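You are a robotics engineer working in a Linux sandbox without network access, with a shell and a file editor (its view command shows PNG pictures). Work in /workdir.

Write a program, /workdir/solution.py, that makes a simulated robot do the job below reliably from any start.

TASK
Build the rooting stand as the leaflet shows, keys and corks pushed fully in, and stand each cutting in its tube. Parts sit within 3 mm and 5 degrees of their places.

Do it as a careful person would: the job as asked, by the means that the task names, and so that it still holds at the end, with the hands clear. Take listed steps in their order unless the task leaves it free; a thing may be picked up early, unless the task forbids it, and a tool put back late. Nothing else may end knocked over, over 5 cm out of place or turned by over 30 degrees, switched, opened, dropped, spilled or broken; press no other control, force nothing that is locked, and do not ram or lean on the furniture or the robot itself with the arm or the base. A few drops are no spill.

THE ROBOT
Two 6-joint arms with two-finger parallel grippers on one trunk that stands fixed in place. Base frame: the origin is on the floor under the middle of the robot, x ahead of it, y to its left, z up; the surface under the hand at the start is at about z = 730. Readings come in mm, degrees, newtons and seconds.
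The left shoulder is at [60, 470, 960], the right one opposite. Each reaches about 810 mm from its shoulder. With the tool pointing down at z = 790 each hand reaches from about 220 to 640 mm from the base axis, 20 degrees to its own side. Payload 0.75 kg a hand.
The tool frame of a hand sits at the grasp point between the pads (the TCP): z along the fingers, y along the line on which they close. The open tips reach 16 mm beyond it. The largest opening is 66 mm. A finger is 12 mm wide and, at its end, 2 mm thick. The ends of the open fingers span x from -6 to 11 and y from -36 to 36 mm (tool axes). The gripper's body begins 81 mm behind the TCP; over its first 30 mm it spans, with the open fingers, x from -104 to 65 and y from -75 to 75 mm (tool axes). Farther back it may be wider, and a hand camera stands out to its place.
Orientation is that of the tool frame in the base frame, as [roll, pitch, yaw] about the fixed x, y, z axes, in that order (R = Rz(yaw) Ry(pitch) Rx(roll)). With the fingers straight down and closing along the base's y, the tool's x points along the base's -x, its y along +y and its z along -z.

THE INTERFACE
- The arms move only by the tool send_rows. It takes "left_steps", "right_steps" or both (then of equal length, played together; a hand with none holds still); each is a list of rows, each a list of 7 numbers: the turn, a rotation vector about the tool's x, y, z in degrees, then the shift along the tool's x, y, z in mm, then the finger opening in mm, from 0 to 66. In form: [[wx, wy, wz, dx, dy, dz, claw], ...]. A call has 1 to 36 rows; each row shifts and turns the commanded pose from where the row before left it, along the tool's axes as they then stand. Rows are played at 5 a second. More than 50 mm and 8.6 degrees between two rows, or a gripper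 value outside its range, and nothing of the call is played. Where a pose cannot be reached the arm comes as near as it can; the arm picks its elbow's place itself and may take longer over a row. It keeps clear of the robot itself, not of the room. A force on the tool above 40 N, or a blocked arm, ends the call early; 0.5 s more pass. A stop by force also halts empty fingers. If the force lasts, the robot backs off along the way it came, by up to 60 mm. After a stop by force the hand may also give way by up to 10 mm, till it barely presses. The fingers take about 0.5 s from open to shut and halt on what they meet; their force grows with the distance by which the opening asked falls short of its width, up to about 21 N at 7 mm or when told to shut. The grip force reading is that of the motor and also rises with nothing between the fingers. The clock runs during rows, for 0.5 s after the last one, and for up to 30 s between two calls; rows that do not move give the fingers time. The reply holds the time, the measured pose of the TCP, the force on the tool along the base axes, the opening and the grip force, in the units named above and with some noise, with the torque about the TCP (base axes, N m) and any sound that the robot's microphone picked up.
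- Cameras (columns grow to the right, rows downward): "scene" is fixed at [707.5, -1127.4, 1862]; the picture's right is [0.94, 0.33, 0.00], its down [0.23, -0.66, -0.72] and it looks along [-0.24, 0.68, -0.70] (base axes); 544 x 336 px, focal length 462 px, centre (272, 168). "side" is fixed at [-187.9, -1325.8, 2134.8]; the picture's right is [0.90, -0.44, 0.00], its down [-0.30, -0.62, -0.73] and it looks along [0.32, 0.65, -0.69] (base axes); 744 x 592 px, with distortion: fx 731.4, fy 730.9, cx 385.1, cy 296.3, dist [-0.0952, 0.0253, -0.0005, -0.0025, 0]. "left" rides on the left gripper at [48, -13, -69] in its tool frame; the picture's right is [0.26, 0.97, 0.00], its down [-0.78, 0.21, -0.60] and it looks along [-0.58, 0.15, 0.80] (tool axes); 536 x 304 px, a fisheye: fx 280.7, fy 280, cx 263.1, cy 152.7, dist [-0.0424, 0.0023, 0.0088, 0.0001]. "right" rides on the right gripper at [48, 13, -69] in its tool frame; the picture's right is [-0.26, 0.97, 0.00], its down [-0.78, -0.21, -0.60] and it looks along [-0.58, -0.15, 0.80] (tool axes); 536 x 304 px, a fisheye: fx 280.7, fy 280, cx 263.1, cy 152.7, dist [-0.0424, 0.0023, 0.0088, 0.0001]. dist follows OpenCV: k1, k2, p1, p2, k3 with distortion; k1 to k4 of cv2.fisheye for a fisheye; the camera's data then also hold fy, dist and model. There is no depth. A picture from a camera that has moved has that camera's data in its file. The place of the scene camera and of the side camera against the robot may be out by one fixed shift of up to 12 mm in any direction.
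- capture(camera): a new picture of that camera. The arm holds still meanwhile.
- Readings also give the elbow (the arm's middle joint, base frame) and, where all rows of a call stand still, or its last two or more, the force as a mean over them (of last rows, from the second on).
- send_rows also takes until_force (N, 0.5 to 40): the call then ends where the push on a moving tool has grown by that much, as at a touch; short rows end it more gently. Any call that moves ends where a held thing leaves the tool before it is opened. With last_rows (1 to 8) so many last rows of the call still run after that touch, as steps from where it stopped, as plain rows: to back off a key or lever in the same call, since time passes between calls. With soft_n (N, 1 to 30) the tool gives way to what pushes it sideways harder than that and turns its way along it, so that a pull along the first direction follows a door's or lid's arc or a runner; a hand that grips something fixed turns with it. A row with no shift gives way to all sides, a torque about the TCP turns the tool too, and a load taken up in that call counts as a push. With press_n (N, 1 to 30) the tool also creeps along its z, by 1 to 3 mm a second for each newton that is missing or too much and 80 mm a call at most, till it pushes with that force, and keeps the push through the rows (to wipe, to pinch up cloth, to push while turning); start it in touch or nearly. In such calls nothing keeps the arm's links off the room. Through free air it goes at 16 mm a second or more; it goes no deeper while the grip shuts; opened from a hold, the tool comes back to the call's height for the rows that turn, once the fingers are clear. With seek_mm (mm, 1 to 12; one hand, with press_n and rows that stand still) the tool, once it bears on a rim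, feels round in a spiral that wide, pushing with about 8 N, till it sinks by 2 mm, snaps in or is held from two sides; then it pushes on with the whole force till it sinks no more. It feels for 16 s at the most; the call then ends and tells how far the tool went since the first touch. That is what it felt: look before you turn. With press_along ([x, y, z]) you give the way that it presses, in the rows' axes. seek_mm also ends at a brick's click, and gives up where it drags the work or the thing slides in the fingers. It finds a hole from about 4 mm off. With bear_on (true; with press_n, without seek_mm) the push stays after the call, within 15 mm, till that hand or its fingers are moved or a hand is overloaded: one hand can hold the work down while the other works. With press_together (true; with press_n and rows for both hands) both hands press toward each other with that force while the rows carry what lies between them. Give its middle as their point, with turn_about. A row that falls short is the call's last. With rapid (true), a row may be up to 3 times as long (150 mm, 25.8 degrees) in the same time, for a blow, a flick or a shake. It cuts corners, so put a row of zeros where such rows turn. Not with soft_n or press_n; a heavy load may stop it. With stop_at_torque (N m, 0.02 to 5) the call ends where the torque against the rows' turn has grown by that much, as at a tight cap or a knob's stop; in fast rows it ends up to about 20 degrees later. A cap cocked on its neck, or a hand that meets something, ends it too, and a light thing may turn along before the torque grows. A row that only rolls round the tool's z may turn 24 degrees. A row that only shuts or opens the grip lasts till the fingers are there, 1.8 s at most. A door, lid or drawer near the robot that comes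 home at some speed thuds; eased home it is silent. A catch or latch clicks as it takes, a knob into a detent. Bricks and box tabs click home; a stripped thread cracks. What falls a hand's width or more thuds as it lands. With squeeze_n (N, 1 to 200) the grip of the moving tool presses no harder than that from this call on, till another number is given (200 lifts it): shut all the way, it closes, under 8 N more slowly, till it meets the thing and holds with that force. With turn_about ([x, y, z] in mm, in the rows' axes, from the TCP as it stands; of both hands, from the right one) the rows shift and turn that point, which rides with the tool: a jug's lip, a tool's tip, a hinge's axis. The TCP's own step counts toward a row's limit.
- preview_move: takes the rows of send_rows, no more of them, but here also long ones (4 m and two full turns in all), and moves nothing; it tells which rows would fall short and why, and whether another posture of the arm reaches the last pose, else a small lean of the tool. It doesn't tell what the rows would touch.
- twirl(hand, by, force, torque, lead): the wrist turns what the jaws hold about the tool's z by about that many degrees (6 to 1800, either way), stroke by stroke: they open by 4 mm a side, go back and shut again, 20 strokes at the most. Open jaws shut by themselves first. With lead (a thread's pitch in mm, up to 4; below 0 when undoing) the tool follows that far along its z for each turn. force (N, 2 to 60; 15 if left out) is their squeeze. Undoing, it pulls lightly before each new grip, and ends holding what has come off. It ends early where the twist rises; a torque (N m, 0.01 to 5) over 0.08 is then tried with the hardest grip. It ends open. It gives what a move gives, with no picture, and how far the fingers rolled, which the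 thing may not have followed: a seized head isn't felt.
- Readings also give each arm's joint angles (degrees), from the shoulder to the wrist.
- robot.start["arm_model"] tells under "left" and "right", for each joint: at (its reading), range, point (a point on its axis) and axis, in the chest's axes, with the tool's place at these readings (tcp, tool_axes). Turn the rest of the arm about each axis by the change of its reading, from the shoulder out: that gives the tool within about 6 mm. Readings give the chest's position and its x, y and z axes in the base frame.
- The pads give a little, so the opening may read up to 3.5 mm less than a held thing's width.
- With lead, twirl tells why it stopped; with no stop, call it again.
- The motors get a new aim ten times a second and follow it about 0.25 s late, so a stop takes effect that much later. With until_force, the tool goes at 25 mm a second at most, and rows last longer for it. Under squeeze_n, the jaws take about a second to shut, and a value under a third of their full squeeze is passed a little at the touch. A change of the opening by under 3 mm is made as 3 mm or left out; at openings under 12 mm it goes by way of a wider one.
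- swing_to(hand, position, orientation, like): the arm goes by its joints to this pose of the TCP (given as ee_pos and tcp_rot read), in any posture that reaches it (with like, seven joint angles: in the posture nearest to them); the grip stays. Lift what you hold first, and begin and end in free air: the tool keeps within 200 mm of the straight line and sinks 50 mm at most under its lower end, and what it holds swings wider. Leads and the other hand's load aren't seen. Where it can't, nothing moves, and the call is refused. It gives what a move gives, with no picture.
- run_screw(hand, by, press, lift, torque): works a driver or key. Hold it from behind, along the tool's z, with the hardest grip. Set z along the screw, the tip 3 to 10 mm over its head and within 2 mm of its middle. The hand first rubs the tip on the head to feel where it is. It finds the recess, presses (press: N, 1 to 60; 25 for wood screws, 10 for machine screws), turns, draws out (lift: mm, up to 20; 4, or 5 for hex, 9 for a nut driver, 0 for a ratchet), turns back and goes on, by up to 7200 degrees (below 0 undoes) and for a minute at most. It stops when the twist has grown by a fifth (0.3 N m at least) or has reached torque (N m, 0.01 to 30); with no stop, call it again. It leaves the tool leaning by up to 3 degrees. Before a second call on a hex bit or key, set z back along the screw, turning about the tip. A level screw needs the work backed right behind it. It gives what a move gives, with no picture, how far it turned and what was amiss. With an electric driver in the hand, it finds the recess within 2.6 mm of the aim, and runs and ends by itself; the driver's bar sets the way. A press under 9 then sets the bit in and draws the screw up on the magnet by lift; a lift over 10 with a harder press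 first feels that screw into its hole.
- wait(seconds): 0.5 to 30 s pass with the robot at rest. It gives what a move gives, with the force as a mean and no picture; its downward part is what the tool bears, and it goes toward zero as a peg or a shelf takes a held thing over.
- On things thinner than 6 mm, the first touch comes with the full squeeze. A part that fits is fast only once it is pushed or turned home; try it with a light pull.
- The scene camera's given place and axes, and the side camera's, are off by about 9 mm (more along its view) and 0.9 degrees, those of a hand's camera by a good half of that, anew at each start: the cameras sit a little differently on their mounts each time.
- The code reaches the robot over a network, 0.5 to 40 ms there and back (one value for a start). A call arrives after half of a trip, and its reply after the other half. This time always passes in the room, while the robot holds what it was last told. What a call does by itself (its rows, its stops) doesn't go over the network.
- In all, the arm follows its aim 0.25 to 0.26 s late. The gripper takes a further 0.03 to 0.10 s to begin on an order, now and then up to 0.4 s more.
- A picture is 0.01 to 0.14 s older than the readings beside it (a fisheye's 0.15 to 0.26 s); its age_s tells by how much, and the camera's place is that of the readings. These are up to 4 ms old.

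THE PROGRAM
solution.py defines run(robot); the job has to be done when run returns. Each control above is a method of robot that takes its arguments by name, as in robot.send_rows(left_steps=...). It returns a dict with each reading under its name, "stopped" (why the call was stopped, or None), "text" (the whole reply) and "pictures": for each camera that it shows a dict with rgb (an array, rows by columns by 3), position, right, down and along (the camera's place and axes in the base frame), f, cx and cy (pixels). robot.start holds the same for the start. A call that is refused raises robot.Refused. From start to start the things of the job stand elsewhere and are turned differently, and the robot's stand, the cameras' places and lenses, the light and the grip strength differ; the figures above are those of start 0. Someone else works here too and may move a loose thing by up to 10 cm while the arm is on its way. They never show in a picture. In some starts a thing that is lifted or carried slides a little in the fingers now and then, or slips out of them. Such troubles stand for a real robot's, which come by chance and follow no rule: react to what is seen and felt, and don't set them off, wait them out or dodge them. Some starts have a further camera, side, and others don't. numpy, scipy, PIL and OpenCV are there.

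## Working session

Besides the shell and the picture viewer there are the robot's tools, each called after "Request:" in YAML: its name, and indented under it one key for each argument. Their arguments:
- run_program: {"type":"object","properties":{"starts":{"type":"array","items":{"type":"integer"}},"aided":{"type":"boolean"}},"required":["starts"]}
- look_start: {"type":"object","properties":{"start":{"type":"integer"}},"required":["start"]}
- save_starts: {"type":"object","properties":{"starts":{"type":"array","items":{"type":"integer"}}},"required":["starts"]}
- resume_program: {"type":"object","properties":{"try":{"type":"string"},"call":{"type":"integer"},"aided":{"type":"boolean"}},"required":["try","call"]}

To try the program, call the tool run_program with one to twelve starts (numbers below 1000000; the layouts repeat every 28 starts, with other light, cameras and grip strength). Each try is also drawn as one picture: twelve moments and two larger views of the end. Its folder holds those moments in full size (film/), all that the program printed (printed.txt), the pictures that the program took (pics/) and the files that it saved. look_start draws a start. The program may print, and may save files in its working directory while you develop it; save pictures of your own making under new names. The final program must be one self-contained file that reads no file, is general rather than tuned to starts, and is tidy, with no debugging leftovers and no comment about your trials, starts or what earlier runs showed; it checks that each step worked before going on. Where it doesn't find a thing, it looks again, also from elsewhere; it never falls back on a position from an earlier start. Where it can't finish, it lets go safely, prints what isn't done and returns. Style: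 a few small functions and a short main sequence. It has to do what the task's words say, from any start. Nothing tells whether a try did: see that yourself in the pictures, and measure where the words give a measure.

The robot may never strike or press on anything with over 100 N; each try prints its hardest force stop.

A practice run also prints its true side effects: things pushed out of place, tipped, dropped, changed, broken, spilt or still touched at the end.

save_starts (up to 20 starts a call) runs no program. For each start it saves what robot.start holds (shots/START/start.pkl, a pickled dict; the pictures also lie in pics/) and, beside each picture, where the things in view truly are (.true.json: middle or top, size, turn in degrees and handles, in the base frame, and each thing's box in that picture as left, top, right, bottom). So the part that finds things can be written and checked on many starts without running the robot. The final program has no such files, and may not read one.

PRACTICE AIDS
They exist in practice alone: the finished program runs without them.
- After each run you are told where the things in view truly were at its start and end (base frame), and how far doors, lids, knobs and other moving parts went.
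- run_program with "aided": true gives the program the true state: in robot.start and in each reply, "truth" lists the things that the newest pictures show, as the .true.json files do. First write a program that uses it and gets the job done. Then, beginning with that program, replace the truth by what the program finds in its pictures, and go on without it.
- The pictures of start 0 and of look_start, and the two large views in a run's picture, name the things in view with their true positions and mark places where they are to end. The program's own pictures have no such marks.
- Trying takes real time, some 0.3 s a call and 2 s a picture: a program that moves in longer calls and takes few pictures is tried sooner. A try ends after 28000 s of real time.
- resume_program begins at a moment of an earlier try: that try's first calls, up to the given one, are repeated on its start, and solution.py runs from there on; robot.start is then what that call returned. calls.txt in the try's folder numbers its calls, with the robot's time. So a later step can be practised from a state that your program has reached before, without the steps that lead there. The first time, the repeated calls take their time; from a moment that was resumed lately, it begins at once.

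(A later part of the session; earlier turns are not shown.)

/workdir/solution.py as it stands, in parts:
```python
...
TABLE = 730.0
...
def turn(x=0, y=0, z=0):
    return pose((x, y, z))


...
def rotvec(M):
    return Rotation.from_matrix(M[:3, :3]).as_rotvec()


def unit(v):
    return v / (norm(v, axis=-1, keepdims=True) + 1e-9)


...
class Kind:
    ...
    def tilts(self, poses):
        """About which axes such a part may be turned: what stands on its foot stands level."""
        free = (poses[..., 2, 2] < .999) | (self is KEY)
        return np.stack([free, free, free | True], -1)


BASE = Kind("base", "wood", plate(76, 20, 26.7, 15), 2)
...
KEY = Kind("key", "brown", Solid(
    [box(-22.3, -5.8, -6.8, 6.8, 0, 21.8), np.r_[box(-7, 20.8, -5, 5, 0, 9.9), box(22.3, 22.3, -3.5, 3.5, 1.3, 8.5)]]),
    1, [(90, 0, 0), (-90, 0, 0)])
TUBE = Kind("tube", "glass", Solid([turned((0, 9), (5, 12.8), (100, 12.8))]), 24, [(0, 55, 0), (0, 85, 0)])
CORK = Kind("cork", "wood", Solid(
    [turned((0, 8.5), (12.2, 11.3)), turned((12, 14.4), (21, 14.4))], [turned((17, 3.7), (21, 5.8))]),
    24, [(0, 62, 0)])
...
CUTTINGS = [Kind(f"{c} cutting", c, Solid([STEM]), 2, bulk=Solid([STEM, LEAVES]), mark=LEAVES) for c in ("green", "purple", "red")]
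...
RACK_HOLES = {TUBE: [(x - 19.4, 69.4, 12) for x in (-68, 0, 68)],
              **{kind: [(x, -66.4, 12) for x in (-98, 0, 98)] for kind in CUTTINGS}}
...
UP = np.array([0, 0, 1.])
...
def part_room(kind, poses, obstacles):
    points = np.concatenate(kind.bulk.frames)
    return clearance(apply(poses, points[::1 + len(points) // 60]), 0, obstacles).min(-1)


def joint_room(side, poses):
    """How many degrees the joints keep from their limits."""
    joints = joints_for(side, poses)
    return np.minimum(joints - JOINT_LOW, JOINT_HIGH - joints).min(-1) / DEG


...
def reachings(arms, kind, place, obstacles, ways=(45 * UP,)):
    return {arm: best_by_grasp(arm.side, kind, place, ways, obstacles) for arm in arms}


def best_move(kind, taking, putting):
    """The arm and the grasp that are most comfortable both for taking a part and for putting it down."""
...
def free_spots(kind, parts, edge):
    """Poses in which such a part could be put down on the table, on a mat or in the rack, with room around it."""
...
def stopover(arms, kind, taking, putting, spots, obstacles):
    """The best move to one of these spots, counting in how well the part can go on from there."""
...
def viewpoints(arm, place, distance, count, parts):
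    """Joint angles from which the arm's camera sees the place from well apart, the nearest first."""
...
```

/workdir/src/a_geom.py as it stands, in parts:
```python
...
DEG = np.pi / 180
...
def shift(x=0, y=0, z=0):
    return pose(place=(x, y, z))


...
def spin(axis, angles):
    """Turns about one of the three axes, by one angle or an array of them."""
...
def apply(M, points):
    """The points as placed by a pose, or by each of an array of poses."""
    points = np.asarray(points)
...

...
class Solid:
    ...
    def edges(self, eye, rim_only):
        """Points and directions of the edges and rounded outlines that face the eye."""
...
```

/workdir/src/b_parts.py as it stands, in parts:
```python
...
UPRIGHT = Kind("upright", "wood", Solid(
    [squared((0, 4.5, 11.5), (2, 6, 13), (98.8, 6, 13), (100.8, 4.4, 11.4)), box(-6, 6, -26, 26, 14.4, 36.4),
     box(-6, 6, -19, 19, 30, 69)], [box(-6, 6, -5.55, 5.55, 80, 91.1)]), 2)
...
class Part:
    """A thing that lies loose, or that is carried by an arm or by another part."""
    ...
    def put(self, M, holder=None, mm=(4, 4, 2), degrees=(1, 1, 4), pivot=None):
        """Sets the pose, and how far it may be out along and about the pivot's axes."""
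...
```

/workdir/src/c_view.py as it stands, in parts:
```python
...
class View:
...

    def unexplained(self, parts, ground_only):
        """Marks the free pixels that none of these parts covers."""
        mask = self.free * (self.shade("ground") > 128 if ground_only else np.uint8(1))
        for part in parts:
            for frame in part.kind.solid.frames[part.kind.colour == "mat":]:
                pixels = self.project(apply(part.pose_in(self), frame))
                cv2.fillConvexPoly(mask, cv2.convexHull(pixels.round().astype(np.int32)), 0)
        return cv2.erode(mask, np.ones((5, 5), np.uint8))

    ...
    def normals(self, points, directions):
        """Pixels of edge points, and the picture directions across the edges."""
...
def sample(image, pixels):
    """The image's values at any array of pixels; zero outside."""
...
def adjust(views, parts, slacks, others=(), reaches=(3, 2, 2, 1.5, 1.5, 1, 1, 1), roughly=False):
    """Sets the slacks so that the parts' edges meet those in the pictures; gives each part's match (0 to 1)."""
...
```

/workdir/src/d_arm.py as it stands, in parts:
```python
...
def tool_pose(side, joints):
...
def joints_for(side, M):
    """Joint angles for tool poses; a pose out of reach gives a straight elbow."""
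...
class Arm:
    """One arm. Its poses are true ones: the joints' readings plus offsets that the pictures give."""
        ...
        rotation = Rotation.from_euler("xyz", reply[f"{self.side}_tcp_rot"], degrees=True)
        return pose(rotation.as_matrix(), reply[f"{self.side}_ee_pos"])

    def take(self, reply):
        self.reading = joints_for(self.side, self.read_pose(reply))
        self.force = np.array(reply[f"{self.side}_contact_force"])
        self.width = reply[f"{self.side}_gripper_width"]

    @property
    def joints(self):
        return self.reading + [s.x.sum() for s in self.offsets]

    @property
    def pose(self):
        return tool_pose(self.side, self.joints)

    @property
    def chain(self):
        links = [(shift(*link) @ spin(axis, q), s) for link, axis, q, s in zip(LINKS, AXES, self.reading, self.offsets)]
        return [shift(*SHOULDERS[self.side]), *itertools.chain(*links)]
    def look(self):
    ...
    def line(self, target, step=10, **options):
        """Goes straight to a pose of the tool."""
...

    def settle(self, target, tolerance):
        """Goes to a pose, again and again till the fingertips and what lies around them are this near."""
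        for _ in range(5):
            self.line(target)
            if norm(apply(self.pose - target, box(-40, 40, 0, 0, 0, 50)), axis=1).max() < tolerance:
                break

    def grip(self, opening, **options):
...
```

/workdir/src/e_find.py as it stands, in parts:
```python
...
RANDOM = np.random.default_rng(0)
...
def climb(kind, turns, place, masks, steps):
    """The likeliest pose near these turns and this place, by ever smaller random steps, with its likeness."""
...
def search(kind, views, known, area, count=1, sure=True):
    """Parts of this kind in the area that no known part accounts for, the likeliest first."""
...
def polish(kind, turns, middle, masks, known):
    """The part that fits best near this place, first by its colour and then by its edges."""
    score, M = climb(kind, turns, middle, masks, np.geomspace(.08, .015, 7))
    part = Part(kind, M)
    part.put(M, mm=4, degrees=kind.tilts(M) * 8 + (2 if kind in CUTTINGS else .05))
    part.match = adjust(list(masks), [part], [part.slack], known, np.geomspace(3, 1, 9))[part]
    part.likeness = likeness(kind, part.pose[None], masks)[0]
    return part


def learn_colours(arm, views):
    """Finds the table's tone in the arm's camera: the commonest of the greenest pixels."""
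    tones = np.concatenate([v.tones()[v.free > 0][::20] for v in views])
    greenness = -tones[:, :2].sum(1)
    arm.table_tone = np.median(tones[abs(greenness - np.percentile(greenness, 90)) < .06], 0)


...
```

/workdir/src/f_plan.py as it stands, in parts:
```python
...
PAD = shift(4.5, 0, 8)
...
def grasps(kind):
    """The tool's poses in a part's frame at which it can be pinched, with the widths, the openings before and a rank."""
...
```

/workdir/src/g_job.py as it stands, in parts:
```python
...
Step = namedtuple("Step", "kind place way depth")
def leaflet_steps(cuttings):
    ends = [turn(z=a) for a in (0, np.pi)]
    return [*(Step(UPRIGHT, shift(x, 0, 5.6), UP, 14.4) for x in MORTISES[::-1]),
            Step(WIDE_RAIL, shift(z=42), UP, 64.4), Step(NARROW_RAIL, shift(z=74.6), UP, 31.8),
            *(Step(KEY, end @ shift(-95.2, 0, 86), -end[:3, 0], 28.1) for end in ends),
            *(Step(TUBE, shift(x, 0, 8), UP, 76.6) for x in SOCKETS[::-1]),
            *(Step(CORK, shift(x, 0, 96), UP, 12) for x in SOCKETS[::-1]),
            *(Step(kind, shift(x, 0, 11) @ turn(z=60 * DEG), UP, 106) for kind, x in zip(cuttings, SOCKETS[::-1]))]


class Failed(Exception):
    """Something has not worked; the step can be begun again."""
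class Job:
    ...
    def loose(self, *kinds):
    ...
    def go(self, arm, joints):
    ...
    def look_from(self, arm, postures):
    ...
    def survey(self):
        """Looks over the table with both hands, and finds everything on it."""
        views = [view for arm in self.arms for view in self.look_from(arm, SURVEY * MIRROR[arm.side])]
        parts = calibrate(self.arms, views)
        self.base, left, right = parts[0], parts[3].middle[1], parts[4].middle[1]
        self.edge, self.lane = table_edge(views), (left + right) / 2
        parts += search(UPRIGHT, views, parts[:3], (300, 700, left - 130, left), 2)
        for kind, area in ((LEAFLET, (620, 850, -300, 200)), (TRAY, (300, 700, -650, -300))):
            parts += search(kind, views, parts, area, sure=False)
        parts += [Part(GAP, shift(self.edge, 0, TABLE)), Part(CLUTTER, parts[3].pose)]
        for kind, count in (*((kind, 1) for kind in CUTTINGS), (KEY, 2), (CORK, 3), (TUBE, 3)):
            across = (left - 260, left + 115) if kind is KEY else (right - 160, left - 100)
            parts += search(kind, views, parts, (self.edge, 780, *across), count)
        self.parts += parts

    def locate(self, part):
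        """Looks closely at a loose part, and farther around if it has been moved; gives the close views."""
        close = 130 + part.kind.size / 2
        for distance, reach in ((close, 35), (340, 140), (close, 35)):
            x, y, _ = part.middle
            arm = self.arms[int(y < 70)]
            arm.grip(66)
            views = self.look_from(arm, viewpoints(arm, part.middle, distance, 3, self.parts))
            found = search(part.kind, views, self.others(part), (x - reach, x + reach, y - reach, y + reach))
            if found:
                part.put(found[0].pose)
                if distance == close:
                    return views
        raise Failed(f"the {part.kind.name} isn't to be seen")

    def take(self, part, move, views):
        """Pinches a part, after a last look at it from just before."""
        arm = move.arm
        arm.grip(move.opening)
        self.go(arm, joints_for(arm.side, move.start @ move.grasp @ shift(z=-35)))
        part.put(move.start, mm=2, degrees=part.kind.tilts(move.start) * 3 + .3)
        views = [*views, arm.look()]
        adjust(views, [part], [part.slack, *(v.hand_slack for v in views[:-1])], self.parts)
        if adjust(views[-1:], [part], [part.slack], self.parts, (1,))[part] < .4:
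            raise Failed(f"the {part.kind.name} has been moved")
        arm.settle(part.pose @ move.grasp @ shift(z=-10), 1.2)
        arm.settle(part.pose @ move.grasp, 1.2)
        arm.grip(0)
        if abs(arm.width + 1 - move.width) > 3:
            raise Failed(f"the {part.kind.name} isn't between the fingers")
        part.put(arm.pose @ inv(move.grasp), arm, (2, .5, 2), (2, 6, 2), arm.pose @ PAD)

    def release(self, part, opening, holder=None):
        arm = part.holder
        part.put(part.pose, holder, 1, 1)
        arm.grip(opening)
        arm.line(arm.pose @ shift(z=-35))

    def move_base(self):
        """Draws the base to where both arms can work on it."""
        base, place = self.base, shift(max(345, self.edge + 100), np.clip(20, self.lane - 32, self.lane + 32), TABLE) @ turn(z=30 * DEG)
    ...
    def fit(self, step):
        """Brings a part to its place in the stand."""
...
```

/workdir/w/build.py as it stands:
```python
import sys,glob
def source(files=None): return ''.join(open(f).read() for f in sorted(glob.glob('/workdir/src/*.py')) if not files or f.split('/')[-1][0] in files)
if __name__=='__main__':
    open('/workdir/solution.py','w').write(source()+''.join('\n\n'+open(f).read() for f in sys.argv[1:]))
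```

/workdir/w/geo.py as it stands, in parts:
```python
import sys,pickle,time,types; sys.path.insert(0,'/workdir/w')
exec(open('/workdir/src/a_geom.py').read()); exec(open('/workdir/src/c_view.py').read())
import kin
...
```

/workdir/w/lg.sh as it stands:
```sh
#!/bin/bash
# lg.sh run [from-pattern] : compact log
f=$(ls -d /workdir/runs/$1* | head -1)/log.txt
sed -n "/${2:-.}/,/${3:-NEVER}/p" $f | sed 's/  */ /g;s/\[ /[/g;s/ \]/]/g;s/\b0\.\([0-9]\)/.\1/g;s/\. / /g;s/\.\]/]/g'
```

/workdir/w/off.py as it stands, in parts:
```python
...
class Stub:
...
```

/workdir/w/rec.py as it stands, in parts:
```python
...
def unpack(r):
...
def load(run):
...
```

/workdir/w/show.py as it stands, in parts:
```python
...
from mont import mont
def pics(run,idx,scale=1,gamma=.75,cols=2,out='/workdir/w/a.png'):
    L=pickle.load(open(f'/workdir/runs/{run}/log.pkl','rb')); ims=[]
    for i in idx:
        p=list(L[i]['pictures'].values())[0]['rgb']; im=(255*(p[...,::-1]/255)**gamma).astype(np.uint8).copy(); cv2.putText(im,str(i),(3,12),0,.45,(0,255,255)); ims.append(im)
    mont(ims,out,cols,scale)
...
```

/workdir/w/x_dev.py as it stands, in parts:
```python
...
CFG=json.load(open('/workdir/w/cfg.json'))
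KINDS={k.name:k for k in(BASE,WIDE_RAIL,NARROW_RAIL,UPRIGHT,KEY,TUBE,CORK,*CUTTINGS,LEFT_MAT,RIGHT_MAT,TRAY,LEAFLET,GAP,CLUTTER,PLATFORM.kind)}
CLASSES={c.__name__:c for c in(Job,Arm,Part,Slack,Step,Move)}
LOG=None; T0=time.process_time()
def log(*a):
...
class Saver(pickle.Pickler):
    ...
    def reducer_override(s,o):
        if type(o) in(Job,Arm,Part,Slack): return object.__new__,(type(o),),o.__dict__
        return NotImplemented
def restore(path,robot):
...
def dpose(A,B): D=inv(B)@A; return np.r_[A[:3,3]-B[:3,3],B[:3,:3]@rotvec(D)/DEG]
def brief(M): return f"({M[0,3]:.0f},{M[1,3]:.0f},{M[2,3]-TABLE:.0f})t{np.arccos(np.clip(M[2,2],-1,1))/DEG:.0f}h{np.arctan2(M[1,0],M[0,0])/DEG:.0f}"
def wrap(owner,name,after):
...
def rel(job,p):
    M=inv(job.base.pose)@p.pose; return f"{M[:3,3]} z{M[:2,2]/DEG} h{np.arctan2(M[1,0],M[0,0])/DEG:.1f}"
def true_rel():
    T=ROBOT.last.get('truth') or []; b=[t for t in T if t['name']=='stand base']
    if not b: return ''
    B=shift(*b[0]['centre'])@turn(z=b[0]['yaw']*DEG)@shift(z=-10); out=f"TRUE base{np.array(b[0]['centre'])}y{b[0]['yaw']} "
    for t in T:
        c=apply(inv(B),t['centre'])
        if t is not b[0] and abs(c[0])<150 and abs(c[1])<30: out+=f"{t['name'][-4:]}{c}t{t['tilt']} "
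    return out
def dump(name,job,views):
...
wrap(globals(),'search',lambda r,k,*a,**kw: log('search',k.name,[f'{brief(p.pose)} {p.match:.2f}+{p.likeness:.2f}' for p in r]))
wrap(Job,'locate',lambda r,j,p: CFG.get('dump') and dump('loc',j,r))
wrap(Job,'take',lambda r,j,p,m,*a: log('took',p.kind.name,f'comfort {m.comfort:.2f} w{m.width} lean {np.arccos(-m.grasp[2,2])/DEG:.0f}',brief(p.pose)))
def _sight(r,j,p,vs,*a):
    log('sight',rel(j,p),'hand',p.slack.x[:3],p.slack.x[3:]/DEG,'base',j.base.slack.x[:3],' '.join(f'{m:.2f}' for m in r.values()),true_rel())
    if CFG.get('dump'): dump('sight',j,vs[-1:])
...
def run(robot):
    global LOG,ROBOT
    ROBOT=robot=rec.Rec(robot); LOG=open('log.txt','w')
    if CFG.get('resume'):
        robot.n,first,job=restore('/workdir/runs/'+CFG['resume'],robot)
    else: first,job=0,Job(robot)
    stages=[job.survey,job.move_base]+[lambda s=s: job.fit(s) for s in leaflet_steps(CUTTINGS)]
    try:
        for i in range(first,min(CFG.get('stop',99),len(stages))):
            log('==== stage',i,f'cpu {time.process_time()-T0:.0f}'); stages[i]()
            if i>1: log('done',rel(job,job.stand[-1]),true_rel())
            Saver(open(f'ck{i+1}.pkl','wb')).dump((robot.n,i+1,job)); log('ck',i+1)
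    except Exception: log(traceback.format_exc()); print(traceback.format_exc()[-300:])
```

```bash
cd /workdir; ls runs/010_start26 | tr '\n' ' '; sed -n '50,60p;103,112p' runs/010_start26/calls.txt | cut -c1-100; cat > w/mo.py <<'E'
import sys,glob,cv2,numpy as np
# mo.py run cols scale patterns...
run=glob.glob(f'/workdir/runs/{sys.argv[1]}*')[0]; cols=int(sys.argv[2]); sc=float(sys.argv[3])
fs=[f for p in sys.argv[4:] for f in sorted(glob.glob(f'{run}/{p}*'))]
ims=[cv2.resize(cv2.imread(f),None,fx=sc,fy=sc,interpolation=cv2.INTER_AREA) for f in fs]
h,w=max(i.shape[0] for i in ims),max(i.shape[1] for i in ims)
ims=[cv2.putText(cv2.copyMakeBorder(i,0,h-i.shape[0],0,w-i.shape[1],0),f.split('/')[-1][:-4],(4,h-6),0,.45,(0,255,255)) for i,f in zip(ims,fs)]
ims+=[0*ims[0]]*(-len(ims)%cols)
cv2.imwrite('/workdir/w/a.png',np.vstack([np.hstack(ims[i:i+cols]) for i in range(0,len(ims),cols)]))
E
python3 w/mo.py 010 2 .6 d0092_loc0 d0092_loc1 d0108 d0110
```

```text
calls.txt ck1.pkl ck2.pkl ck3.pkl ck4.pkl d0057_loc0.jpg d0057_loc1.jpg d0057_loc2.jpg d0084_loc0.jpg d0084_loc1.jpg d0084_loc2.jpg d0092_loc0.jpg d0092_loc1.jpg d0092_loc2.jpg d0108_sight0.jpg d0110_sight0.jpg d0117_sight0.jpg d0127_sight0.jpg d0149_loc0.jpg d0149_loc1.jpg d0149_loc2.jpg d0162_sight0.jpg d0164_sight0.jpg d0174_sight0.jpg d0181_sight0.jpg d0187_sight0.jpg film film.png log.txt pics printed.txt rec.pkl solution.py 50 93.2 s capture
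51 128.9 s send_rows
52 134.0 s send_rows
53 134.0 s capture
54 138.3 s send_rows
55 138.4 s capture
56 141.8 s send_rows
57 141.8 s capture
58 144.4 s send_rows
59 152.1 s send_rows
60 156.4 s send_rows
103 240.5 s send_rows
104 242.2 s send_rows
105 247.8 s send_rows
106 247.8 s capture
107 250.3 s send_rows
108 250.3 s capture
109 251.8 s send_rows
110 251.8 s capture
111 252.9 s send_rows
112 253.9 s send_rows
```

View /workdir/w/a.png

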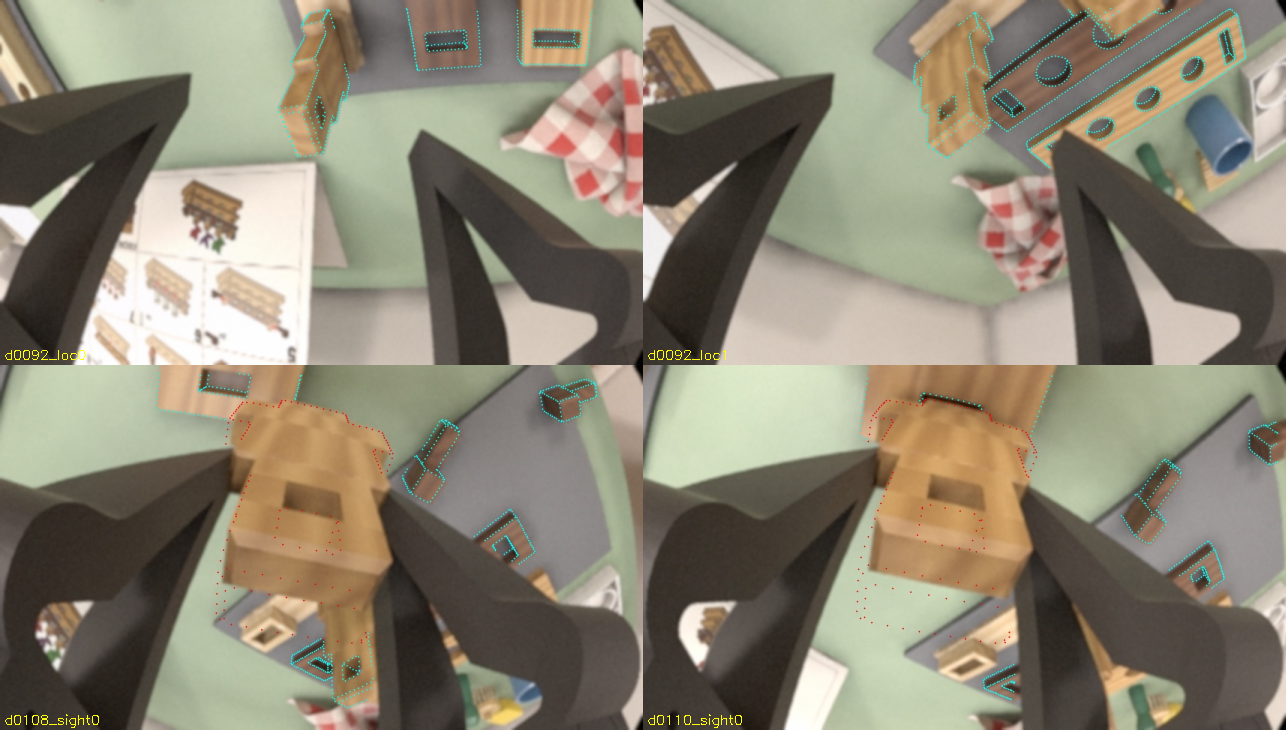

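```bash
cd /workdir; w/lg.sh 010 'stage 3' | grep -v ' line\| go ' | cut -c1-200; cat > w/an7.py <<'E'
exec(open('/workdir/w/off.py').read())
L=rec.load('010_start26'); print(L[104][2]['text'][:700])
arm=Arm(Stub(rec.unpack(L[0][2])),'left'); aim=tool_pose('left',arm.reading); prev=arm.reading; pa=prev
for n,(name,kw,r) in enumerate(L):
    if name=='send_rows' and 'left_steps' in kw:
        for row in kw['left_steps']: aim=aim@pose(np.array(row[:3])*DEG,row[3:6])
        q=np.delete(r['left_joint angles'],2)*DEG; a=joints_for('left',aim)
        if 62<=n<=68 or 97<=n<=103: print(n,len(kw['left_steps']),'daim',(a-pa)/DEG,'dq',(q-prev)/DEG,'q-a',(q-a)/DEG)
        prev=q; pa=a
E
python3 w/an7.py | sed 's/  */ /g;s/\b0\.\([0-9]\)/.\1/g'
```

```text
[130] ==== stage 3 cpu 53
[131] grip 66 66.0 
[137] search upright []
[137] grip 66 66.0 
[143] search upright ['(468,200,14)t0h-91 .66+.32']
[143] grip 66 66.0 
[149] search upright ['(467,200,15)t0h89 .66+.38']
[150] grip 58.0 57.9 
[157] grip 0 36.9 
[157] took upright comfort 1.00 w38.0 lean 0 (468,200,17)t1h90
[162] sight [-92.2 43.5 55.9] z[-.5 .5] h-.6 hand [-.9 -.3 1.4] [-.2 -.3 -.3] base [-1.1 4.4 -.2] .66 .65 .19 TRUE base[344 21 740]y32.0 ight[46.1 -1.7 26]t90 
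[164] sight [-96.6 -.6 31.3] z[.4 .1] h-.2 hand [-.1 -0 .1] [.1 .1 .1] base [-.1 -.3 0] .66 .67 .20 TRUE base[344 21 740]y32.0 ight[-96.2 -1.2 81]t0 ight[46.1 -1.7 26]t90 
[174] sight [-95.2 0 7.5] z[.1 -.1] h-.3 hand [0 0 -0] [-.1 -0 .3] base [-.2 .4 .1] .61 .67 .22 TRUE base[344 21 740]y32.0 ight[-95.7 -.3 57]t0 ight[46.1 -1.7 26]t90 
[181] sight [-95.6 -.3 7.6] z[.2 .2] h0.1 hand [-0 0 0] [-0 -0 -.1] base [0 .4 0] .60 .65 .22 TRUE base[344 21 740]y32.0 ight[-95.2 .5 57]t0 ight[46.1 -1.7 26]t90 
[187] sight [-94.9 -.1 7.5] z[.2 0] h0.0 hand [0 -0 -0] [.1 0 -.1] base [-.1 -.3 -.1] .62 .67 .22 TRUE base[344 21 740]y32.0 ight[-95.2 .5 57]t0 ight[45.3 -1.2 26]t90 
[195] grip 58.0 57.9 
[197] done [-95.2 -.2 7.5] z[.3 .1] h-.3 TRUE base[344 21 740]y32.0 ight[-95.2 .5 57]t0 ight[45.3 -1.2 26]t90 
[197] ck 4
time_s: 242.2
left_ee_pos: [557.2, 196.5, 854.8]
left_tcp_rot: [-179.6, .9, 90.3]
left_contact_force: [2.4, -2.6, -5.1]
left_torque: [-.14, -.14, .02]
left_gripper_width: 37.2
left_gripper_force: 21.7
left_joint angles: [28.5, 51.2, .0, 47.8, .9, 80.9, -61.4]
left_elbow: [298.0, 341.1, 1102.0]
right_ee_pos: [351.1, -575.3, 1093.8]
right_tcp_rot: [180.0, 11.3, 161.0]
right_contact_force: [1.5, -1.3, -.5]
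right_torque: [.0, -.05, -.06]
right_gripper_width: 66.0
right_gripper_force: .3
right_joint angles: [-20.0, -16.6, .0, 101.7, .2, 83.6, -1.1]
right_elbow: [33.1, -459.9, 1264.9]
left joints allow a turn about the tool's z of: [110.0, -230.0]
chest position: [.1, -.0, 959.9]
ch
62 4 daim [ .18 4.72 -1.09 -.48 -2.5 -.77] dq [ .1 2.8 .1 .5 -2.9 .4] q-a [ 89.17 -.52 .56 2.69 -.17 -282.11]
63 2 daim [-0. .35 -.87 .54 .82 -.07] dq [ 0. .3 -.7 -.5 .4 .2] q-a [ 89.17 -.58 .73 1.65 -.59 -281.84]
64 2 daim [ .05 .22 -.15 -.48 .21 .26] dq [ 0. .5 -.8 .4 .8 -.3] q-a [ 89.12 -.29 .09 2.53 0. -282.4 ]
65 2 daim [-.01 -1.02 .95 .5 -.59 -.29] dq [ 0. 0. 0. -.4 0. 0. ] q-a [ 89.12 .72 -.87 1.64 .59 -282.12]
66 2 daim [ .02 -.18 .17 -.47 -.28 -.1 ] dq [ 0. 0. .4 .2 -.8 .4] q-a [ 89.1 .9 -.64 2.31 .07 -281.61]
67 2 daim [ 0. 2.29 -.47 .17 -.95 .45] dq [ 0. 1.3 0. .3 -.6 -.5] q-a [ 89.1 -.09 -.17 2.44 .42 -282.57]
68 2 daim [-0. -1.83 .12 .24 -.01 -.59] dq [ 0. -.3 -.1 -.5 -.1 .6] q-a [ 89.1 1.43 -.4 1.7 .32 -281.38]
97 5 daim [-.03 1.83 2.76 -.46 -3.91 -.82] dq [ 0. 1.8 2.6 .4 -3.8 .5] q-a [ 56.77 -.07 -.87 2.08 .47 -122.72]
98 2 daim [-.09 .76 .44 .51 -1.22 .1 ] dq [ .1 .7 .7 -.2 -1.4 .1] q-a [ 56.96 -.13 -.61 1.37 .29 -122.72]
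99 2 daim [ .03 -.24 -.97 -.22 .5 .19] dq [ .1 .1 -.6 -.1 .6 -.1] q-a [ 57.03 .2 -.24 1.49 .39 -123.01]
100 2 daim [ .08 -.59 .92 -.19 -.57 -.19] dq [ 0. 0. 0. 0. -.4 0. ] q-a [ 56.95 .8 -1.17 1.67 .56 -122.81]
101 2 daim [ .02 .11 .09 -.08 .25 .05] dq [ 0. 0. .5 .1 -.1 0. ] q-a [ 56.93 .69 -.75 1.85 .21 -122.86]
102 2 daim [ .02 .47 -.98 .18 .19 -.08] dq [ 0. .1 -.6 0. .3 .1] q-a [ 56.91 .32 -.37 1.67 .33 -122.68]
103 4 daim [ 0. 0. -0. 0. 0. 0.] dq [ 0. .1 -.3 0. .1 0. ] q-a [ 56.91 .42 -.67 1.67 .43 -122.68]
```

```bash
cd /workdir
python3 - <<'E'
s=open('src/c_view.py').read()
s=s.replace('''    def unexplained(self''','''    def grain(self, blur):
        """How clearly the picture changes along one direction at each pixel, as cosine and sine of twice its angle."""
        if blur not in self.shades:
            dy, dx = np.gradient(np.log(self.rgb + 25), axis=(0, 1))
            sums = np.dstack([(dx * dx - dy * dy).sum(2), 2 * (dx * dy).sum(2), (dx * dx + dy * dy).sum(2)])
            sums = cv2.GaussianBlur(sums * self.free[..., None] / np.sqrt(sums[..., 2:] + 1e-3), (0, 0), blur)
            self.shades[blur] = sums[..., :2] / (sums[..., 2:] + .03 / blur)
        return self.shades[blur]

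    def unexplained(self''')
open('src/c_view.py','w').write(s)
s=open('src/e_find.py').read()
s=s.replace('''def learn_colours(''','''def alignment(view, points, directions, poses, blur):
    """For each pose, how well these edges run along those of the picture."""
    pixels, across = view.normals(apply(poses, points), directions @ poses[:, :3, :3].swapaxes(1, 2))
    x, y = np.moveaxis(across, -1, 0)
    seen = sample(view.free, pixels)
    along = (sample(view.grain(blur), pixels) * np.dstack([x * x - y * y, 2 * x * y])).sum(2)
    return (along * seen).sum(1) / (seen.sum(1) + .3 * len(points))


def find_in_hand(part, views):
    """Finds how a held part lies between the fingers, where it may have slid and swung."""
    arm, pad, lies = part.holder, part.holder.pose @ PAD, []
    held = inv(pad) @ part.pose
    P, D = part.kind.solid.edges(apply(inv(part.pose), (arm.pose @ arm.mount[0])[:3, 3]), False)
    P, D = (a[::1 + len(a) // 200] for a in (P, D))
    for spread in (.3, .6, 1, 1):
        slips = np.zeros((1, 3))
        for step, blur, count in ((spread, 5, 700), (.25, 3, 30), (.12, 3, 30), (.06, 1.5, 30)):
            slips = (slips[:8, None] + RANDOM.normal(size=(count, 3)) * step * (7, 7, 12 * DEG)).reshape(-1, 3)
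            moves = spin(1, slips[:, 2])
            moves[:, :3:2, 3] = slips[:, :2]
            order = np.argsort(-sum(alignment(v, P, D, v.hand @ PAD @ moves @ held, blur) for v in views))
            slips = slips[order]
        lies.append(pad @ moves[order[0]] @ held)
    fits = []
    for M in (part.pose, *lies):
        part.put(M, arm, (2, .7, 2), (2, 4, 2), pad)
        fits.append((adjust(views, [part], [part.slack], reaches=np.geomspace(4, 1, 9))[part], part.pose))
    part.match, M = max(fits, key=lambda fit: fit[0])
    part.put(M, arm, (1, .3, 1), (1, 2, 1), pad)


def learn_colours(''')
open('src/e_find.py','w').write(s)
E
cat > w/h1.py <<'E'
exec(open('/workdir/w/off.py').read()); exec(open('/workdir/w/x_dev.py').read())
L=rec.load('010_start26'); rb=Stub(None); n,_,job=restore('runs/010_start26/ck2.pkl',rb); arm=job.arms[0]
def view(i): rb.next=rec.unpack(L[i][2]); arm.take(L[i-1][2]); return arm.look()
g=grasps(UPRIGHT)[0]; g=[t for t in g[:72] if t[2,2]<-.999][0]
for idx in((106,),(106,108),(110,),(117,),(127,),(160,162),(164,),(174,)):
    vs=[view(i) for i in idx]; p=Part(UPRIGHT,arm.pose@inv(g),arm); t=time.time(); find_in_hand(p,vs)
    print(idx,round(p.match,2),dpose(inv(arm.pose)@p.pose@shift(z=58),inv(g)@shift(z=58)),round(time.time()-t,1))
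E
python3 w/h1.py
```

```text
(106,) 0.6 [ 2.  -0.2  1.1  1.   0.1 -0.3] 0.3
(106, 108) 0.51 [ 2.1 -0.3  5.   0.5 -0.7 -0.2] 0.6
(110,) 0.65 [ 2.  -0.3  8.2  0.3 -0.9  0. ] 0.4
(117,) 0.66 [ 2.2 -0.3  7.4 -0.2  0.1  0.3] 0.3
(127,) 0.61 [  4.1  -0.2 -14.6   0.3  -6.2   0.3] 0.3
(160, 162) 0.65 [-0.8 -0.3  1.3 -0.1 -0.3 -0.1] 0.7
(164,) 0.65 [-0.9 -0.3  1.4 -0.  -0.2 -0.2] 0.3
(174,) 0.55 [-0.9 -0.3  1.3 -0.1 -0.4  0.1] 0.3
```

```bash
cd /workdir; python3 - <<'E'
s=open('src/e_find.py').read()
s=s.replace("def find_in_hand(part, views):","def find_in_hand(part, view):").replace("(arm.pose @ arm.mount[0])[:3, 3]), False)","view.eye), False)")
s=s.replace("np.argsort(-sum(alignment(v, P, D, v.hand @ PAD @ moves @ held, blur) for v in views))","np.argsort(-alignment(view, P, D, pad @ moves @ held, blur))")
s=s.replace("fits.append((adjust(views, [part]","fits.append((adjust([view], [part]")
s=s.replace('''    score, M = climb(kind, turns, middle, masks, np.geomspace(.08, .015, 7))
    part = Part(kind, M)
''','''    return refit(kind, climb(kind, turns, middle, masks, np.geomspace(.08, .015, 7))[1], masks, known)


def refit(kind, M, masks, known):
    """The part whose edges fit best near this pose."""
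    part = Part(kind, M)
''')
open('src/e_find.py','w').write(s)
s=open('src/g_job.py').read()
s=s[:s.index("    def locate(self, part):")].replace("shift(x, 0, 5.6), UP, 14.4","shift(x, 0, 6.6), UP, 13.4").replace("shift(z=42), UP, 64.4","shift(z=43), UP, 64.4").replace("shift(z=74.6)","shift(z=75.6)").replace("shift(-95.2, 0, 86)","shift(-95.2, 0, 86.9)")
s=s.replace("        self.parts += parts\n","        self.parts, self.mat = self.parts + parts, parts[4]\n")
s=s.replace('''    @property
    def stand(self):
        return [self.base, *(p for p in self.parts if p.holder is self.base)]
''','''    def with_fitted(self, part):
        return [part, *(p for p in self.parts if p.holder is part)]
''')
s+='''    def locate(self, part):
        """Looks closely at a loose part, and farther around if it has been moved; gives the close views."""
        kind, others, close = part.kind, self.others(part), 130 + part.kind.size / 2
        for distance, reach in ((close, 35), (340, 140), (close, 35)):
            x, y, _ = part.middle
            arm = self.arms[int(y < 70)]
            arm.grip(66)
            views = self.look_from(arm, viewpoints(arm, part.middle, distance, 3, self.parts))
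            masks = {v: v.unexplained([] if kind in CUTTINGS else others, kind.glass) for v in views}
            found = [refit(kind, part.pose, masks, others), *search(kind, views, others, (x - reach, x + reach, y - reach, y + reach))]
            best = max(found, key=lambda p: p.match + p.likeness)
            if best.seen:
                part.put(best.pose)
                if distance == close:
                    return views
        raise Failed(f"the {kind.name} isn't to be seen")

    def take(self, part, move, views):
        """Pinches a part, after a last look at it from just before."""
        arm = move.arm
        arm.grip(move.opening)
        self.go(arm, joints_for(arm.side, move.start @ move.grasp @ shift(z=-35)))
        part.put(move.start, mm=2, degrees=part.kind.tilts(move.start) * 3 + .3)
        views = [*views, arm.look()]
        adjust(views, [part], [part.slack, *(v.hand_slack for v in views[:-1])], self.parts)
        if adjust(views[-1:], [part], [part.slack], self.parts, (1,))[part] < .4:
            raise Failed(f"the {part.kind.name} has been moved")
        arm.settle(part.pose @ move.grasp @ shift(z=-12), 2)
        arm.settle(part.pose @ move.grasp, 1.5, 3)
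        arm.grip(0)
        if abs(arm.width + 1 - move.width) > 3:
            raise Failed(f"the {part.kind.name} isn't between the fingers")
        part.put(arm.pose @ inv(move.grasp), arm)

    def release(self, part, opening, holder=None):
        arm = part.holder
        part.put(part.pose, holder, .5, .5)
        arm.grip(opening)
        arm.line(arm.pose @ shift(z=-35))

    def sight(self, part, anchor, views):
        """Finds the held part and what it goes into, as they lie to the hand in the last of these views."""
        find_in_hand(part, views[-1])
        anchor.put(anchor.pose, mm=(3, 3, 1), degrees=(.3, .3, 2))
        group = self.with_fitted(anchor)
        slacks = [*(p.slack for p in group), *(v.hand_slack for v in views[:-1])]
        return adjust(views, group, slacks, self.parts, np.geomspace(6, 1, 12))

    def insert(self, part, anchor, step):
        """Brings the held part before its place and eases it in; where it catches, looks and tries again."""
        arm = part.holder

        def tool(out, aside=(0, 0, 0)):
            return shift(*aside) @ anchor.pose @ shift(*step.way * out) @ step.place @ inv(part.pose) @ arm.pose

        def left():
            return (inv(anchor.pose) @ part.pose - step.place)[:3, 3] @ step.way

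        sideways = unit(tool(0)[:3, 1] * [1, 1, 0])
        spots = np.array([tool(step.depth + 15, 20 * UP + side * sideways) for side in (-45, 45)])
        views = self.look_from(arm, joints_for(arm.side, spots[joint_room(arm.side, spots) > 0]))
        if views:
            self.sight(part, anchor, views)
        self.go(arm, joints_for(arm.side, tool(step.depth + 12)))
        for attempt in range(8):
            self.sight(part, anchor, [*views, arm.look()])
            if left() < 1.5:
                return
            arm.settle(tool(min(left() + 3, step.depth + 2.5)), 1, 4)
            stalls = 0
            while left() > 0 and stalls < 2:
                before = left()
                arm.line(tool(max(before - 4, -1.5)), touching=True)
                stalls = stalls + 1 if before - left() < 1 else 0

    def carry(self, part, move, views, anchor, step):
        self.take(part, move, views)
        move.arm.line(shift(*45 * UP) @ move.arm.pose)
        self.insert(part, anchor, step._replace(place=inv(anchor.pose) @ move.end))
        self.release(part, move.opening, anchor if anchor is self.base else None)

    def set_aside(self, part, views, putting, keep_free=()):
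        """Puts a part down where it is out of the way and easier to take on to its place."""
        others, kind = self.others(part), part.kind
        spots = free_spots(kind, [*others, *keep_free], self.edge)
        move = stopover(self.arms, kind, reachings(self.arms, kind, part.pose, others), putting, spots, others)
        if not move.comfort:
            raise Failed(f"the {kind.name} can't be reached")
        self.carry(part, move, views, self.mat, Step(kind, None, UP, 34 if move.end[2, 2] > .99 and kind in RACK_HOLES else 3))

    def putting(self, step, base):
        way = base[:3, :3] @ step.way * (step.depth + 12)
        return reachings(self.arms, step.kind, base @ step.place, self.parts, (way, way + 20 * UP))

    def move_base(self, steps):
        """Draws the base to where both arms can work on it, after clearing its way."""
        base = self.base
        place = shift(max(345, self.edge + 100), np.clip(20, self.lane - 32, self.lane + 32), TABLE) @ turn(z=30 * DEG)
        way = min(inv(base.pose) @ place @ BASE.symmetries, key=lambda D: norm(rotvec(D)))
        swept = [Part(BASE, base.pose @ pose(rotvec(way) * t, way[:3, 3] * t)) for t in np.linspace(0, 1, 8)]
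        for part in self.loose(KEY, TUBE, CORK):
            if part_room(part.kind, shift(z=3) @ part.pose[None], swept) < 0 or min(BASE.solid.distance(apply(inv(p.pose), part.middle)) for p in swept) < 28:
                step = next(s for s in steps if s.kind is part.kind)
                self.set_aside(part, self.locate(part), self.putting(step, place), swept)
        views = self.locate(base)
        others = self.others(base)
        move = best_move(BASE, reachings(self.arms, BASE, base.pose, others), reachings(self.arms, BASE, place, others))
        self.take(base, move, views)
        move.arm.line(shift(z=2) @ move.end @ move.grasp, 8)
        move.arm.line(move.end @ move.grasp)
        self.release(base, move.opening)
        self.locate(base)

    def fit(self, step):
        """Brings a part to its place in the stand."""
        kind, putting = step.kind, self.putting(step, self.base.pose)

        def direct(part):
            return best_move(kind, reachings(self.arms, kind, part.pose, self.others(part)), putting)

        part = max(self.loose(kind), key=lambda p: direct(p).comfort)
        for _ in range(3):
            views = self.locate(part)
            if direct(part).comfort > .06:
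                break
            self.set_aside(part, views, putting)
        self.carry(part, direct(part), views, self.base, step)
        stand = self.with_fitted(self.base)
        adjust([self.arms[0].look() if 0 else max(self.arms, key=lambda a: -norm(a.pose[:3, 3] - part.middle)).look()], stand, [p.slack for p in stand], self.parts)
'''
open('src/g_job.py','w').write(s)
s=open('src/d_arm.py').read()
s=s.replace("def settle(self, target, tolerance):","def settle(self, target, tolerance, tries=5):").replace("        for _ in range(5):\n            self.line(target)","        for _ in range(tries):\n            self.line(target)")
open('src/d_arm.py','w').write(s)
s=open('w/x_dev.py').read()
s=s.replace("for c in(Job,Arm,Part,Slack,Step,Move)","for c in(Job,Arm,Part,Slack,Step,Move,View)")
s=s.replace("        return NotImplemented","""        if type(o) is View: return object.__new__,(View,),dict(o.__dict__,shades={},rgb=o.rgb.astype(np.float16))
        return NotImplemented""")
s=s.replace("def _sight(r,j,p,vs,*a):\n    log('sight',rel(j,p),'hand',p.slack.x[:3],p.slack.x[3:]/DEG,'base',j.base.slack.x[:3],","def _sight(r,j,p,an,vs):\n    log('sight',rel(j,p),f'm{p.match:.2f} hand',(inv(p.holder.pose)@p.pose)[:3,3],'base',an.slack.x[:3],")
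s=s.replace("stages=[job.survey,job.move_base]","stages=[job.survey,lambda: job.move_base(leaflet_steps(CUTTINGS))]").replace("job.stand[-1]","job.base")
s=s.replace("log('done',rel(job,job.base),true_rel())","log('done',true_rel())")
s=s.replace("""wrap(Job,'locate',lambda r,j,p: CFG.get('dump') and dump('loc',j,r))""","""wrap(Job,'locate',lambda r,j,p: (log('located',p.kind.name,brief(p.pose)),CFG.get('dump') and dump('loc',j,r)))
wrap(Job,'set_aside',lambda r,j,p,*a: log('aside',p.kind.name,brief(p.pose)))""")
s=s.replace("            log('==== stage'","            pickle.dump([(p.kind.name,p.pose) for p in job.parts],open(f'parts{i}.pkl','wb')); log('==== stage'")
s=s.replace("{t['name'][-4:]}{c}t{t['tilt']} ","{t['name'][-4:]}{c.round()}t{t['tilt']} ").replace("out=f\"TRUE base{np.array(b[0]['centre'])}y{b[0]['yaw']} \"","out='TRUE '")
open('w/x_dev.py','w').write(s)
E
echo '{"stop":8,"dump":1}' > w/cfg.json; python3 w/build.py w/x_dev.py; python3 -c "exec(open('solution.py').read())"
```

```text
(no output)
```

Request:
run_program:
  starts: [26,1,11,21]
  aided: true

```text
start 26: the program ran to its end; ended at 685 s after 483 calls; force stops 1, the hardest at 44 N; side effects: none; picture: runs/011_start26/film.png
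truly, at the start (base frame, mm): stand base middle [475.0, 77.0, 740.0], turned -6.0 degrees; stand upright middle [468.0, 202.0, 794.0], turned -90.0 degrees; tenon key middle [378.0, 177.0, 749.0], turned -160.0 degrees; stand upright middle [556.0, 202.0, 794.0], turned -90.0 degrees; tenon key middle [274.0, 205.0, 749.0], turned 163.0 degrees; wide rail middle [470.0, 354.0, 743.0], turned 0.0 degrees; narrow rail middle [470.0, 274.0, 743.0], turned 0.0 degrees; rooting tube middle [339.0, -83.0, 780.0], turned 60.0 degrees; green cutting middle [437.0, -269.0, 830.0], turned -30.0 degrees; rooting tube middle [258.0, -217.0, 780.0], turned -118.0 degrees; purple cutting middle [538.0, -265.0, 832.0], turned -30.0 degrees; rooting tube middle [421.0, -194.0, 788.0], turned 11.0 degrees; red cutting middle [338.0, -267.0, 829.0], turned -30.0 degrees; cork collar middle [552.0, -163.0, 748.0], turned -129.0 degrees; cork collar middle [263.0, -266.0, 740.0], turned 3.0 degrees; cork collar middle [369.0, -194.0, 748.0], turned 4.0 degrees
truly, at the end (base frame, mm): stand base middle [355.0, 24.0, 740.0], turned 31.0 degrees; stand upright middle [274.0, -25.0, 787.0], turned 31.0 degrees; stand upright middle [436.0, 74.0, 787.0], turned 31.0 degrees; tenon key middle [437.0, 74.0, 827.0], turned -152.0 degrees; wide rail middle [355.0, 24.0, 777.0], turned 31.0 degrees; narrow rail middle [355.0, 24.0, 811.0], turned 31.0 degrees; rooting tube middle [339.0, -83.0, 780.0], turned 60.0 degrees; green cutting middle [437.0, -269.0, 830.0], turned -30.0 degrees; rooting tube middle [258.0, -217.0, 780.0], turned -118.0 degrees; purple cutting middle [538.0, -265.0, 832.0], turned -30.0 degrees; rooting tube middle [421.0, -194.0, 788.0], turned 11.0 degrees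; red cutting middle [338.0, -267.0, 829.0], turned -30.0 degrees; cork collar middle [552.0, -163.0, 748.0], turned -129.0 degrees; cork collar middle [263.0, -266.0, 740.0], turned 3.0 degrees; cork collar middle [369.0, -194.0, 748.0], turned 4.0 degrees; stand board middle [440.0, 278.0, 743.0], turned -90.0 degrees

start 1: the program ran to its end; ended at 648 s after 434 calls; force stops 0; side effects: none; picture: runs/011_start1/film.png
truly, at the start (base frame, mm): stand base middle [453.0, -23.0, 740.0], turned 179.0 degrees; stand upright middle [465.0, 149.0, 794.0], turned -91.0 degrees; tenon key middle [339.0, 171.0, 749.0], turned 166.0 degrees; stand upright middle [553.0, 148.0, 794.0], turned -91.0 degrees; tenon key middle [338.0, 118.0, 749.0], turned -66.0 degrees; wide rail middle [412.0, 302.0, 743.0], turned -5.0 degrees; narrow rail middle [468.0, 221.0, 743.0], turned -1.0 degrees; rooting tube middle [388.0, -246.0, 788.0], turned -32.0 degrees; green cutting middle [437.0, -319.0, 830.0], turned -30.0 degrees; rooting tube middle [278.0, -387.0, 778.0], turned -125.0 degrees; purple cutting middle [538.0, -315.0, 832.0], turned -30.0 degrees; rooting tube middle [599.0, -236.0, 788.0], turned -54.0 degrees; red cutting middle [338.0, -317.0, 829.0], turned -30.0 degrees; cork collar middle [318.0, -236.0, 748.0], turned 113.0 degrees; cork collar middle [578.0, -171.0, 748.0], turned 60.0 degrees; cork collar middle [365.0, -134.0, 740.0], turned -167.0 degrees
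truly, at the end (base frame, mm): stand base middle [318.0, 3.0, 740.0], turned -149.0 degrees; stand upright middle [400.0, 51.0, 787.0], turned -149.0 degrees; tenon key middle [491.0, 101.0, 737.0], turned 60.0 degrees; stand upright middle [236.0, -45.0, 787.0], turned -149.0 degrees; tenon key middle [222.0, -53.0, 827.0], turned 30.0 degrees; wide rail middle [317.0, 3.0, 777.0], turned 31.0 degrees; narrow rail middle [318.0, 3.0, 811.0], turned 30.0 degrees; rooting tube middle [388.0, -246.0, 788.0], turned -32.0 degrees; green cutting middle [437.0, -319.0, 830.0], turned -30.0 degrees; rooting tube middle [278.0, -387.0, 778.0], turned -125.0 degrees; purple cutting middle [538.0, -315.0, 832.0], turned -30.0 degrees; rooting tube middle [599.0, -236.0, 788.0], turned -54.0 degrees; red cutting middle [338.0, -317.0, 829.0], turned -30.0 degrees; cork collar middle [318.0, -236.0, 748.0], turned 113.0 degrees; cork collar middle [578.0, -171.0, 748.0], turned 60.0 degrees; cork collar middle [365.0, -134.0, 740.0], turned -167.0 degrees

start 11: the program ran to its end; ended at 644 s after 441 calls; force stops 0; side effects: none; picture: runs/011_start11/film.png
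truly, at the start (base frame, mm): stand base middle [493.0, 26.0, 740.0], turned -2.0 degrees; stand upright middle [514.0, 146.0, 794.0], turned -89.0 degrees; tenon key middle [375.0, 208.0, 749.0], turned 81.0 degrees; stand upright middle [602.0, 147.0, 794.0], turned -89.0 degrees; tenon key middle [318.0, 107.0, 747.0], turned 23.0 degrees; wide rail middle [513.0, 298.0, 743.0], turned 1.0 degrees; narrow rail middle [515.0, 218.0, 743.0], turned 1.0 degrees; rooting tube middle [622.0, -211.0, 788.0], turned -66.0 degrees; green cutting middle [499.0, -327.0, 830.0], turned -29.0 degrees; rooting tube middle [623.0, -160.0, 788.0], turned 152.0 degrees; purple cutting middle [600.0, -321.0, 832.0], turned -29.0 degrees; rooting tube middle [342.0, -223.0, 788.0], turned -175.0 degrees; red cutting middle [399.0, -327.0, 829.0], turned -29.0 degrees; cork collar middle [324.0, -324.0, 742.0], turned -67.0 degrees; cork collar middle [332.0, -132.0, 740.0], turned -137.0 degrees; cork collar middle [470.0, -235.0, 748.0], turned 11.0 degrees
truly, at the end (base frame, mm): stand base middle [395.0, 12.0, 740.0], turned 29.0 degrees; stand upright middle [478.0, 58.0, 787.0], turned 29.0 degrees; tenon key middle [299.0, -40.0, 827.0], turned 27.0 degrees; stand upright middle [312.0, -33.0, 787.0], turned 29.0 degrees; tenon key middle [484.0, 60.0, 827.0], turned -152.0 degrees; wide rail middle [395.0, 12.0, 777.0], turned 28.0 degrees; narrow rail middle [395.0, 12.0, 811.0], turned -152.0 degrees; rooting tube middle [622.0, -211.0, 788.0], turned -66.0 degrees; green cutting middle [499.0, -327.0, 830.0], turned -29.0 degrees; rooting tube middle [623.0, -160.0, 788.0], turned 152.0 degrees; purple cutting middle [600.0, -321.0, 832.0], turned -29.0 degrees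; rooting tube middle [342.0, -223.0, 788.0], turned -175.0 degrees; red cutting middle [399.0, -327.0, 829.0], turned -29.0 degrees; cork collar middle [324.0, -324.0, 742.0], turned -67.0 degrees; cork collar middle [332.0, -132.0, 740.0], turned -137.0 degrees; cork collar middle [470.0, -235.0, 748.0], turned 11.0 degrees

start 21: the program ran to its end; ended at 594 s after 388 calls; force stops 0; side effects: none; picture: runs/011_start21/film.png
truly, at the start (base frame, mm): stand base middle [492.0, 43.0, 740.0], turned 15.0 degrees; stand upright middle [468.0, 202.0, 794.0], turned -90.0 degrees; tenon key middle [373.0, 195.0, 749.0], turned -47.0 degrees; stand upright middle [556.0, 202.0, 794.0], turned -90.0 degrees; tenon key middle [288.0, 169.0, 749.0], turned -119.0 degrees; wide rail middle [470.0, 354.0, 743.0], turned 0.0 degrees; narrow rail middle [470.0, 274.0, 743.0], turned 0.0 degrees; rooting tube middle [274.0, -84.0, 780.0], turned -13.0 degrees; green cutting middle [437.0, -269.0, 830.0], turned -30.0 degrees; rooting tube middle [573.0, -117.0, 788.0], turned -3.0 degrees; purple cutting middle [538.0, -265.0, 832.0], turned -30.0 degrees; rooting tube middle [306.0, -129.0, 788.0], turned -105.0 degrees; red cutting middle [342.0, -270.0, 829.0], turned -30.0 degrees; cork collar middle [373.0, -218.0, 748.0], turned 175.0 degrees; cork collar middle [547.0, -184.0, 748.0], turned 11.0 degrees; cork collar middle [622.0, -188.0, 740.0], turned 38.0 degrees
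truly, at the end (base frame, mm): stand base middle [357.0, 28.0, 740.0], turned 31.0 degrees; stand upright middle [438.0, 77.0, 787.0], turned -149.0 degrees; tenon key middle [268.0, -26.0, 827.0], turned 29.0 degrees; stand upright middle [276.0, -21.0, 787.0], turned -149.0 degrees; tenon key middle [445.0, 81.0, 827.0], turned -145.0 degrees; wide rail middle [358.0, 28.0, 778.0], turned 31.0 degrees; narrow rail middle [357.0, 27.0, 811.0], turned 31.0 degrees; rooting tube middle [274.0, -84.0, 780.0], turned -13.0 degrees; green cutting middle [437.0, -269.0, 830.0], turned -30.0 degrees; rooting tube middle [573.0, -117.0, 788.0], turned -3.0 degrees; purple cutting middle [538.0, -265.0, 832.0], turned -30.0 degrees; rooting tube middle [306.0, -129.0, 788.0], turned -105.0 degrees; red cutting middle [342.0, -270.0, 829.0], turned -30.0 degrees; cork collar middle [373.0, -218.0, 748.0], turned 175.0 degrees; cork collar middle [547.0, -184.0, 748.0], turned 11.0 degrees; cork collar middle [622.0, -188.0, 740.0], turned 38.0 degrees
```

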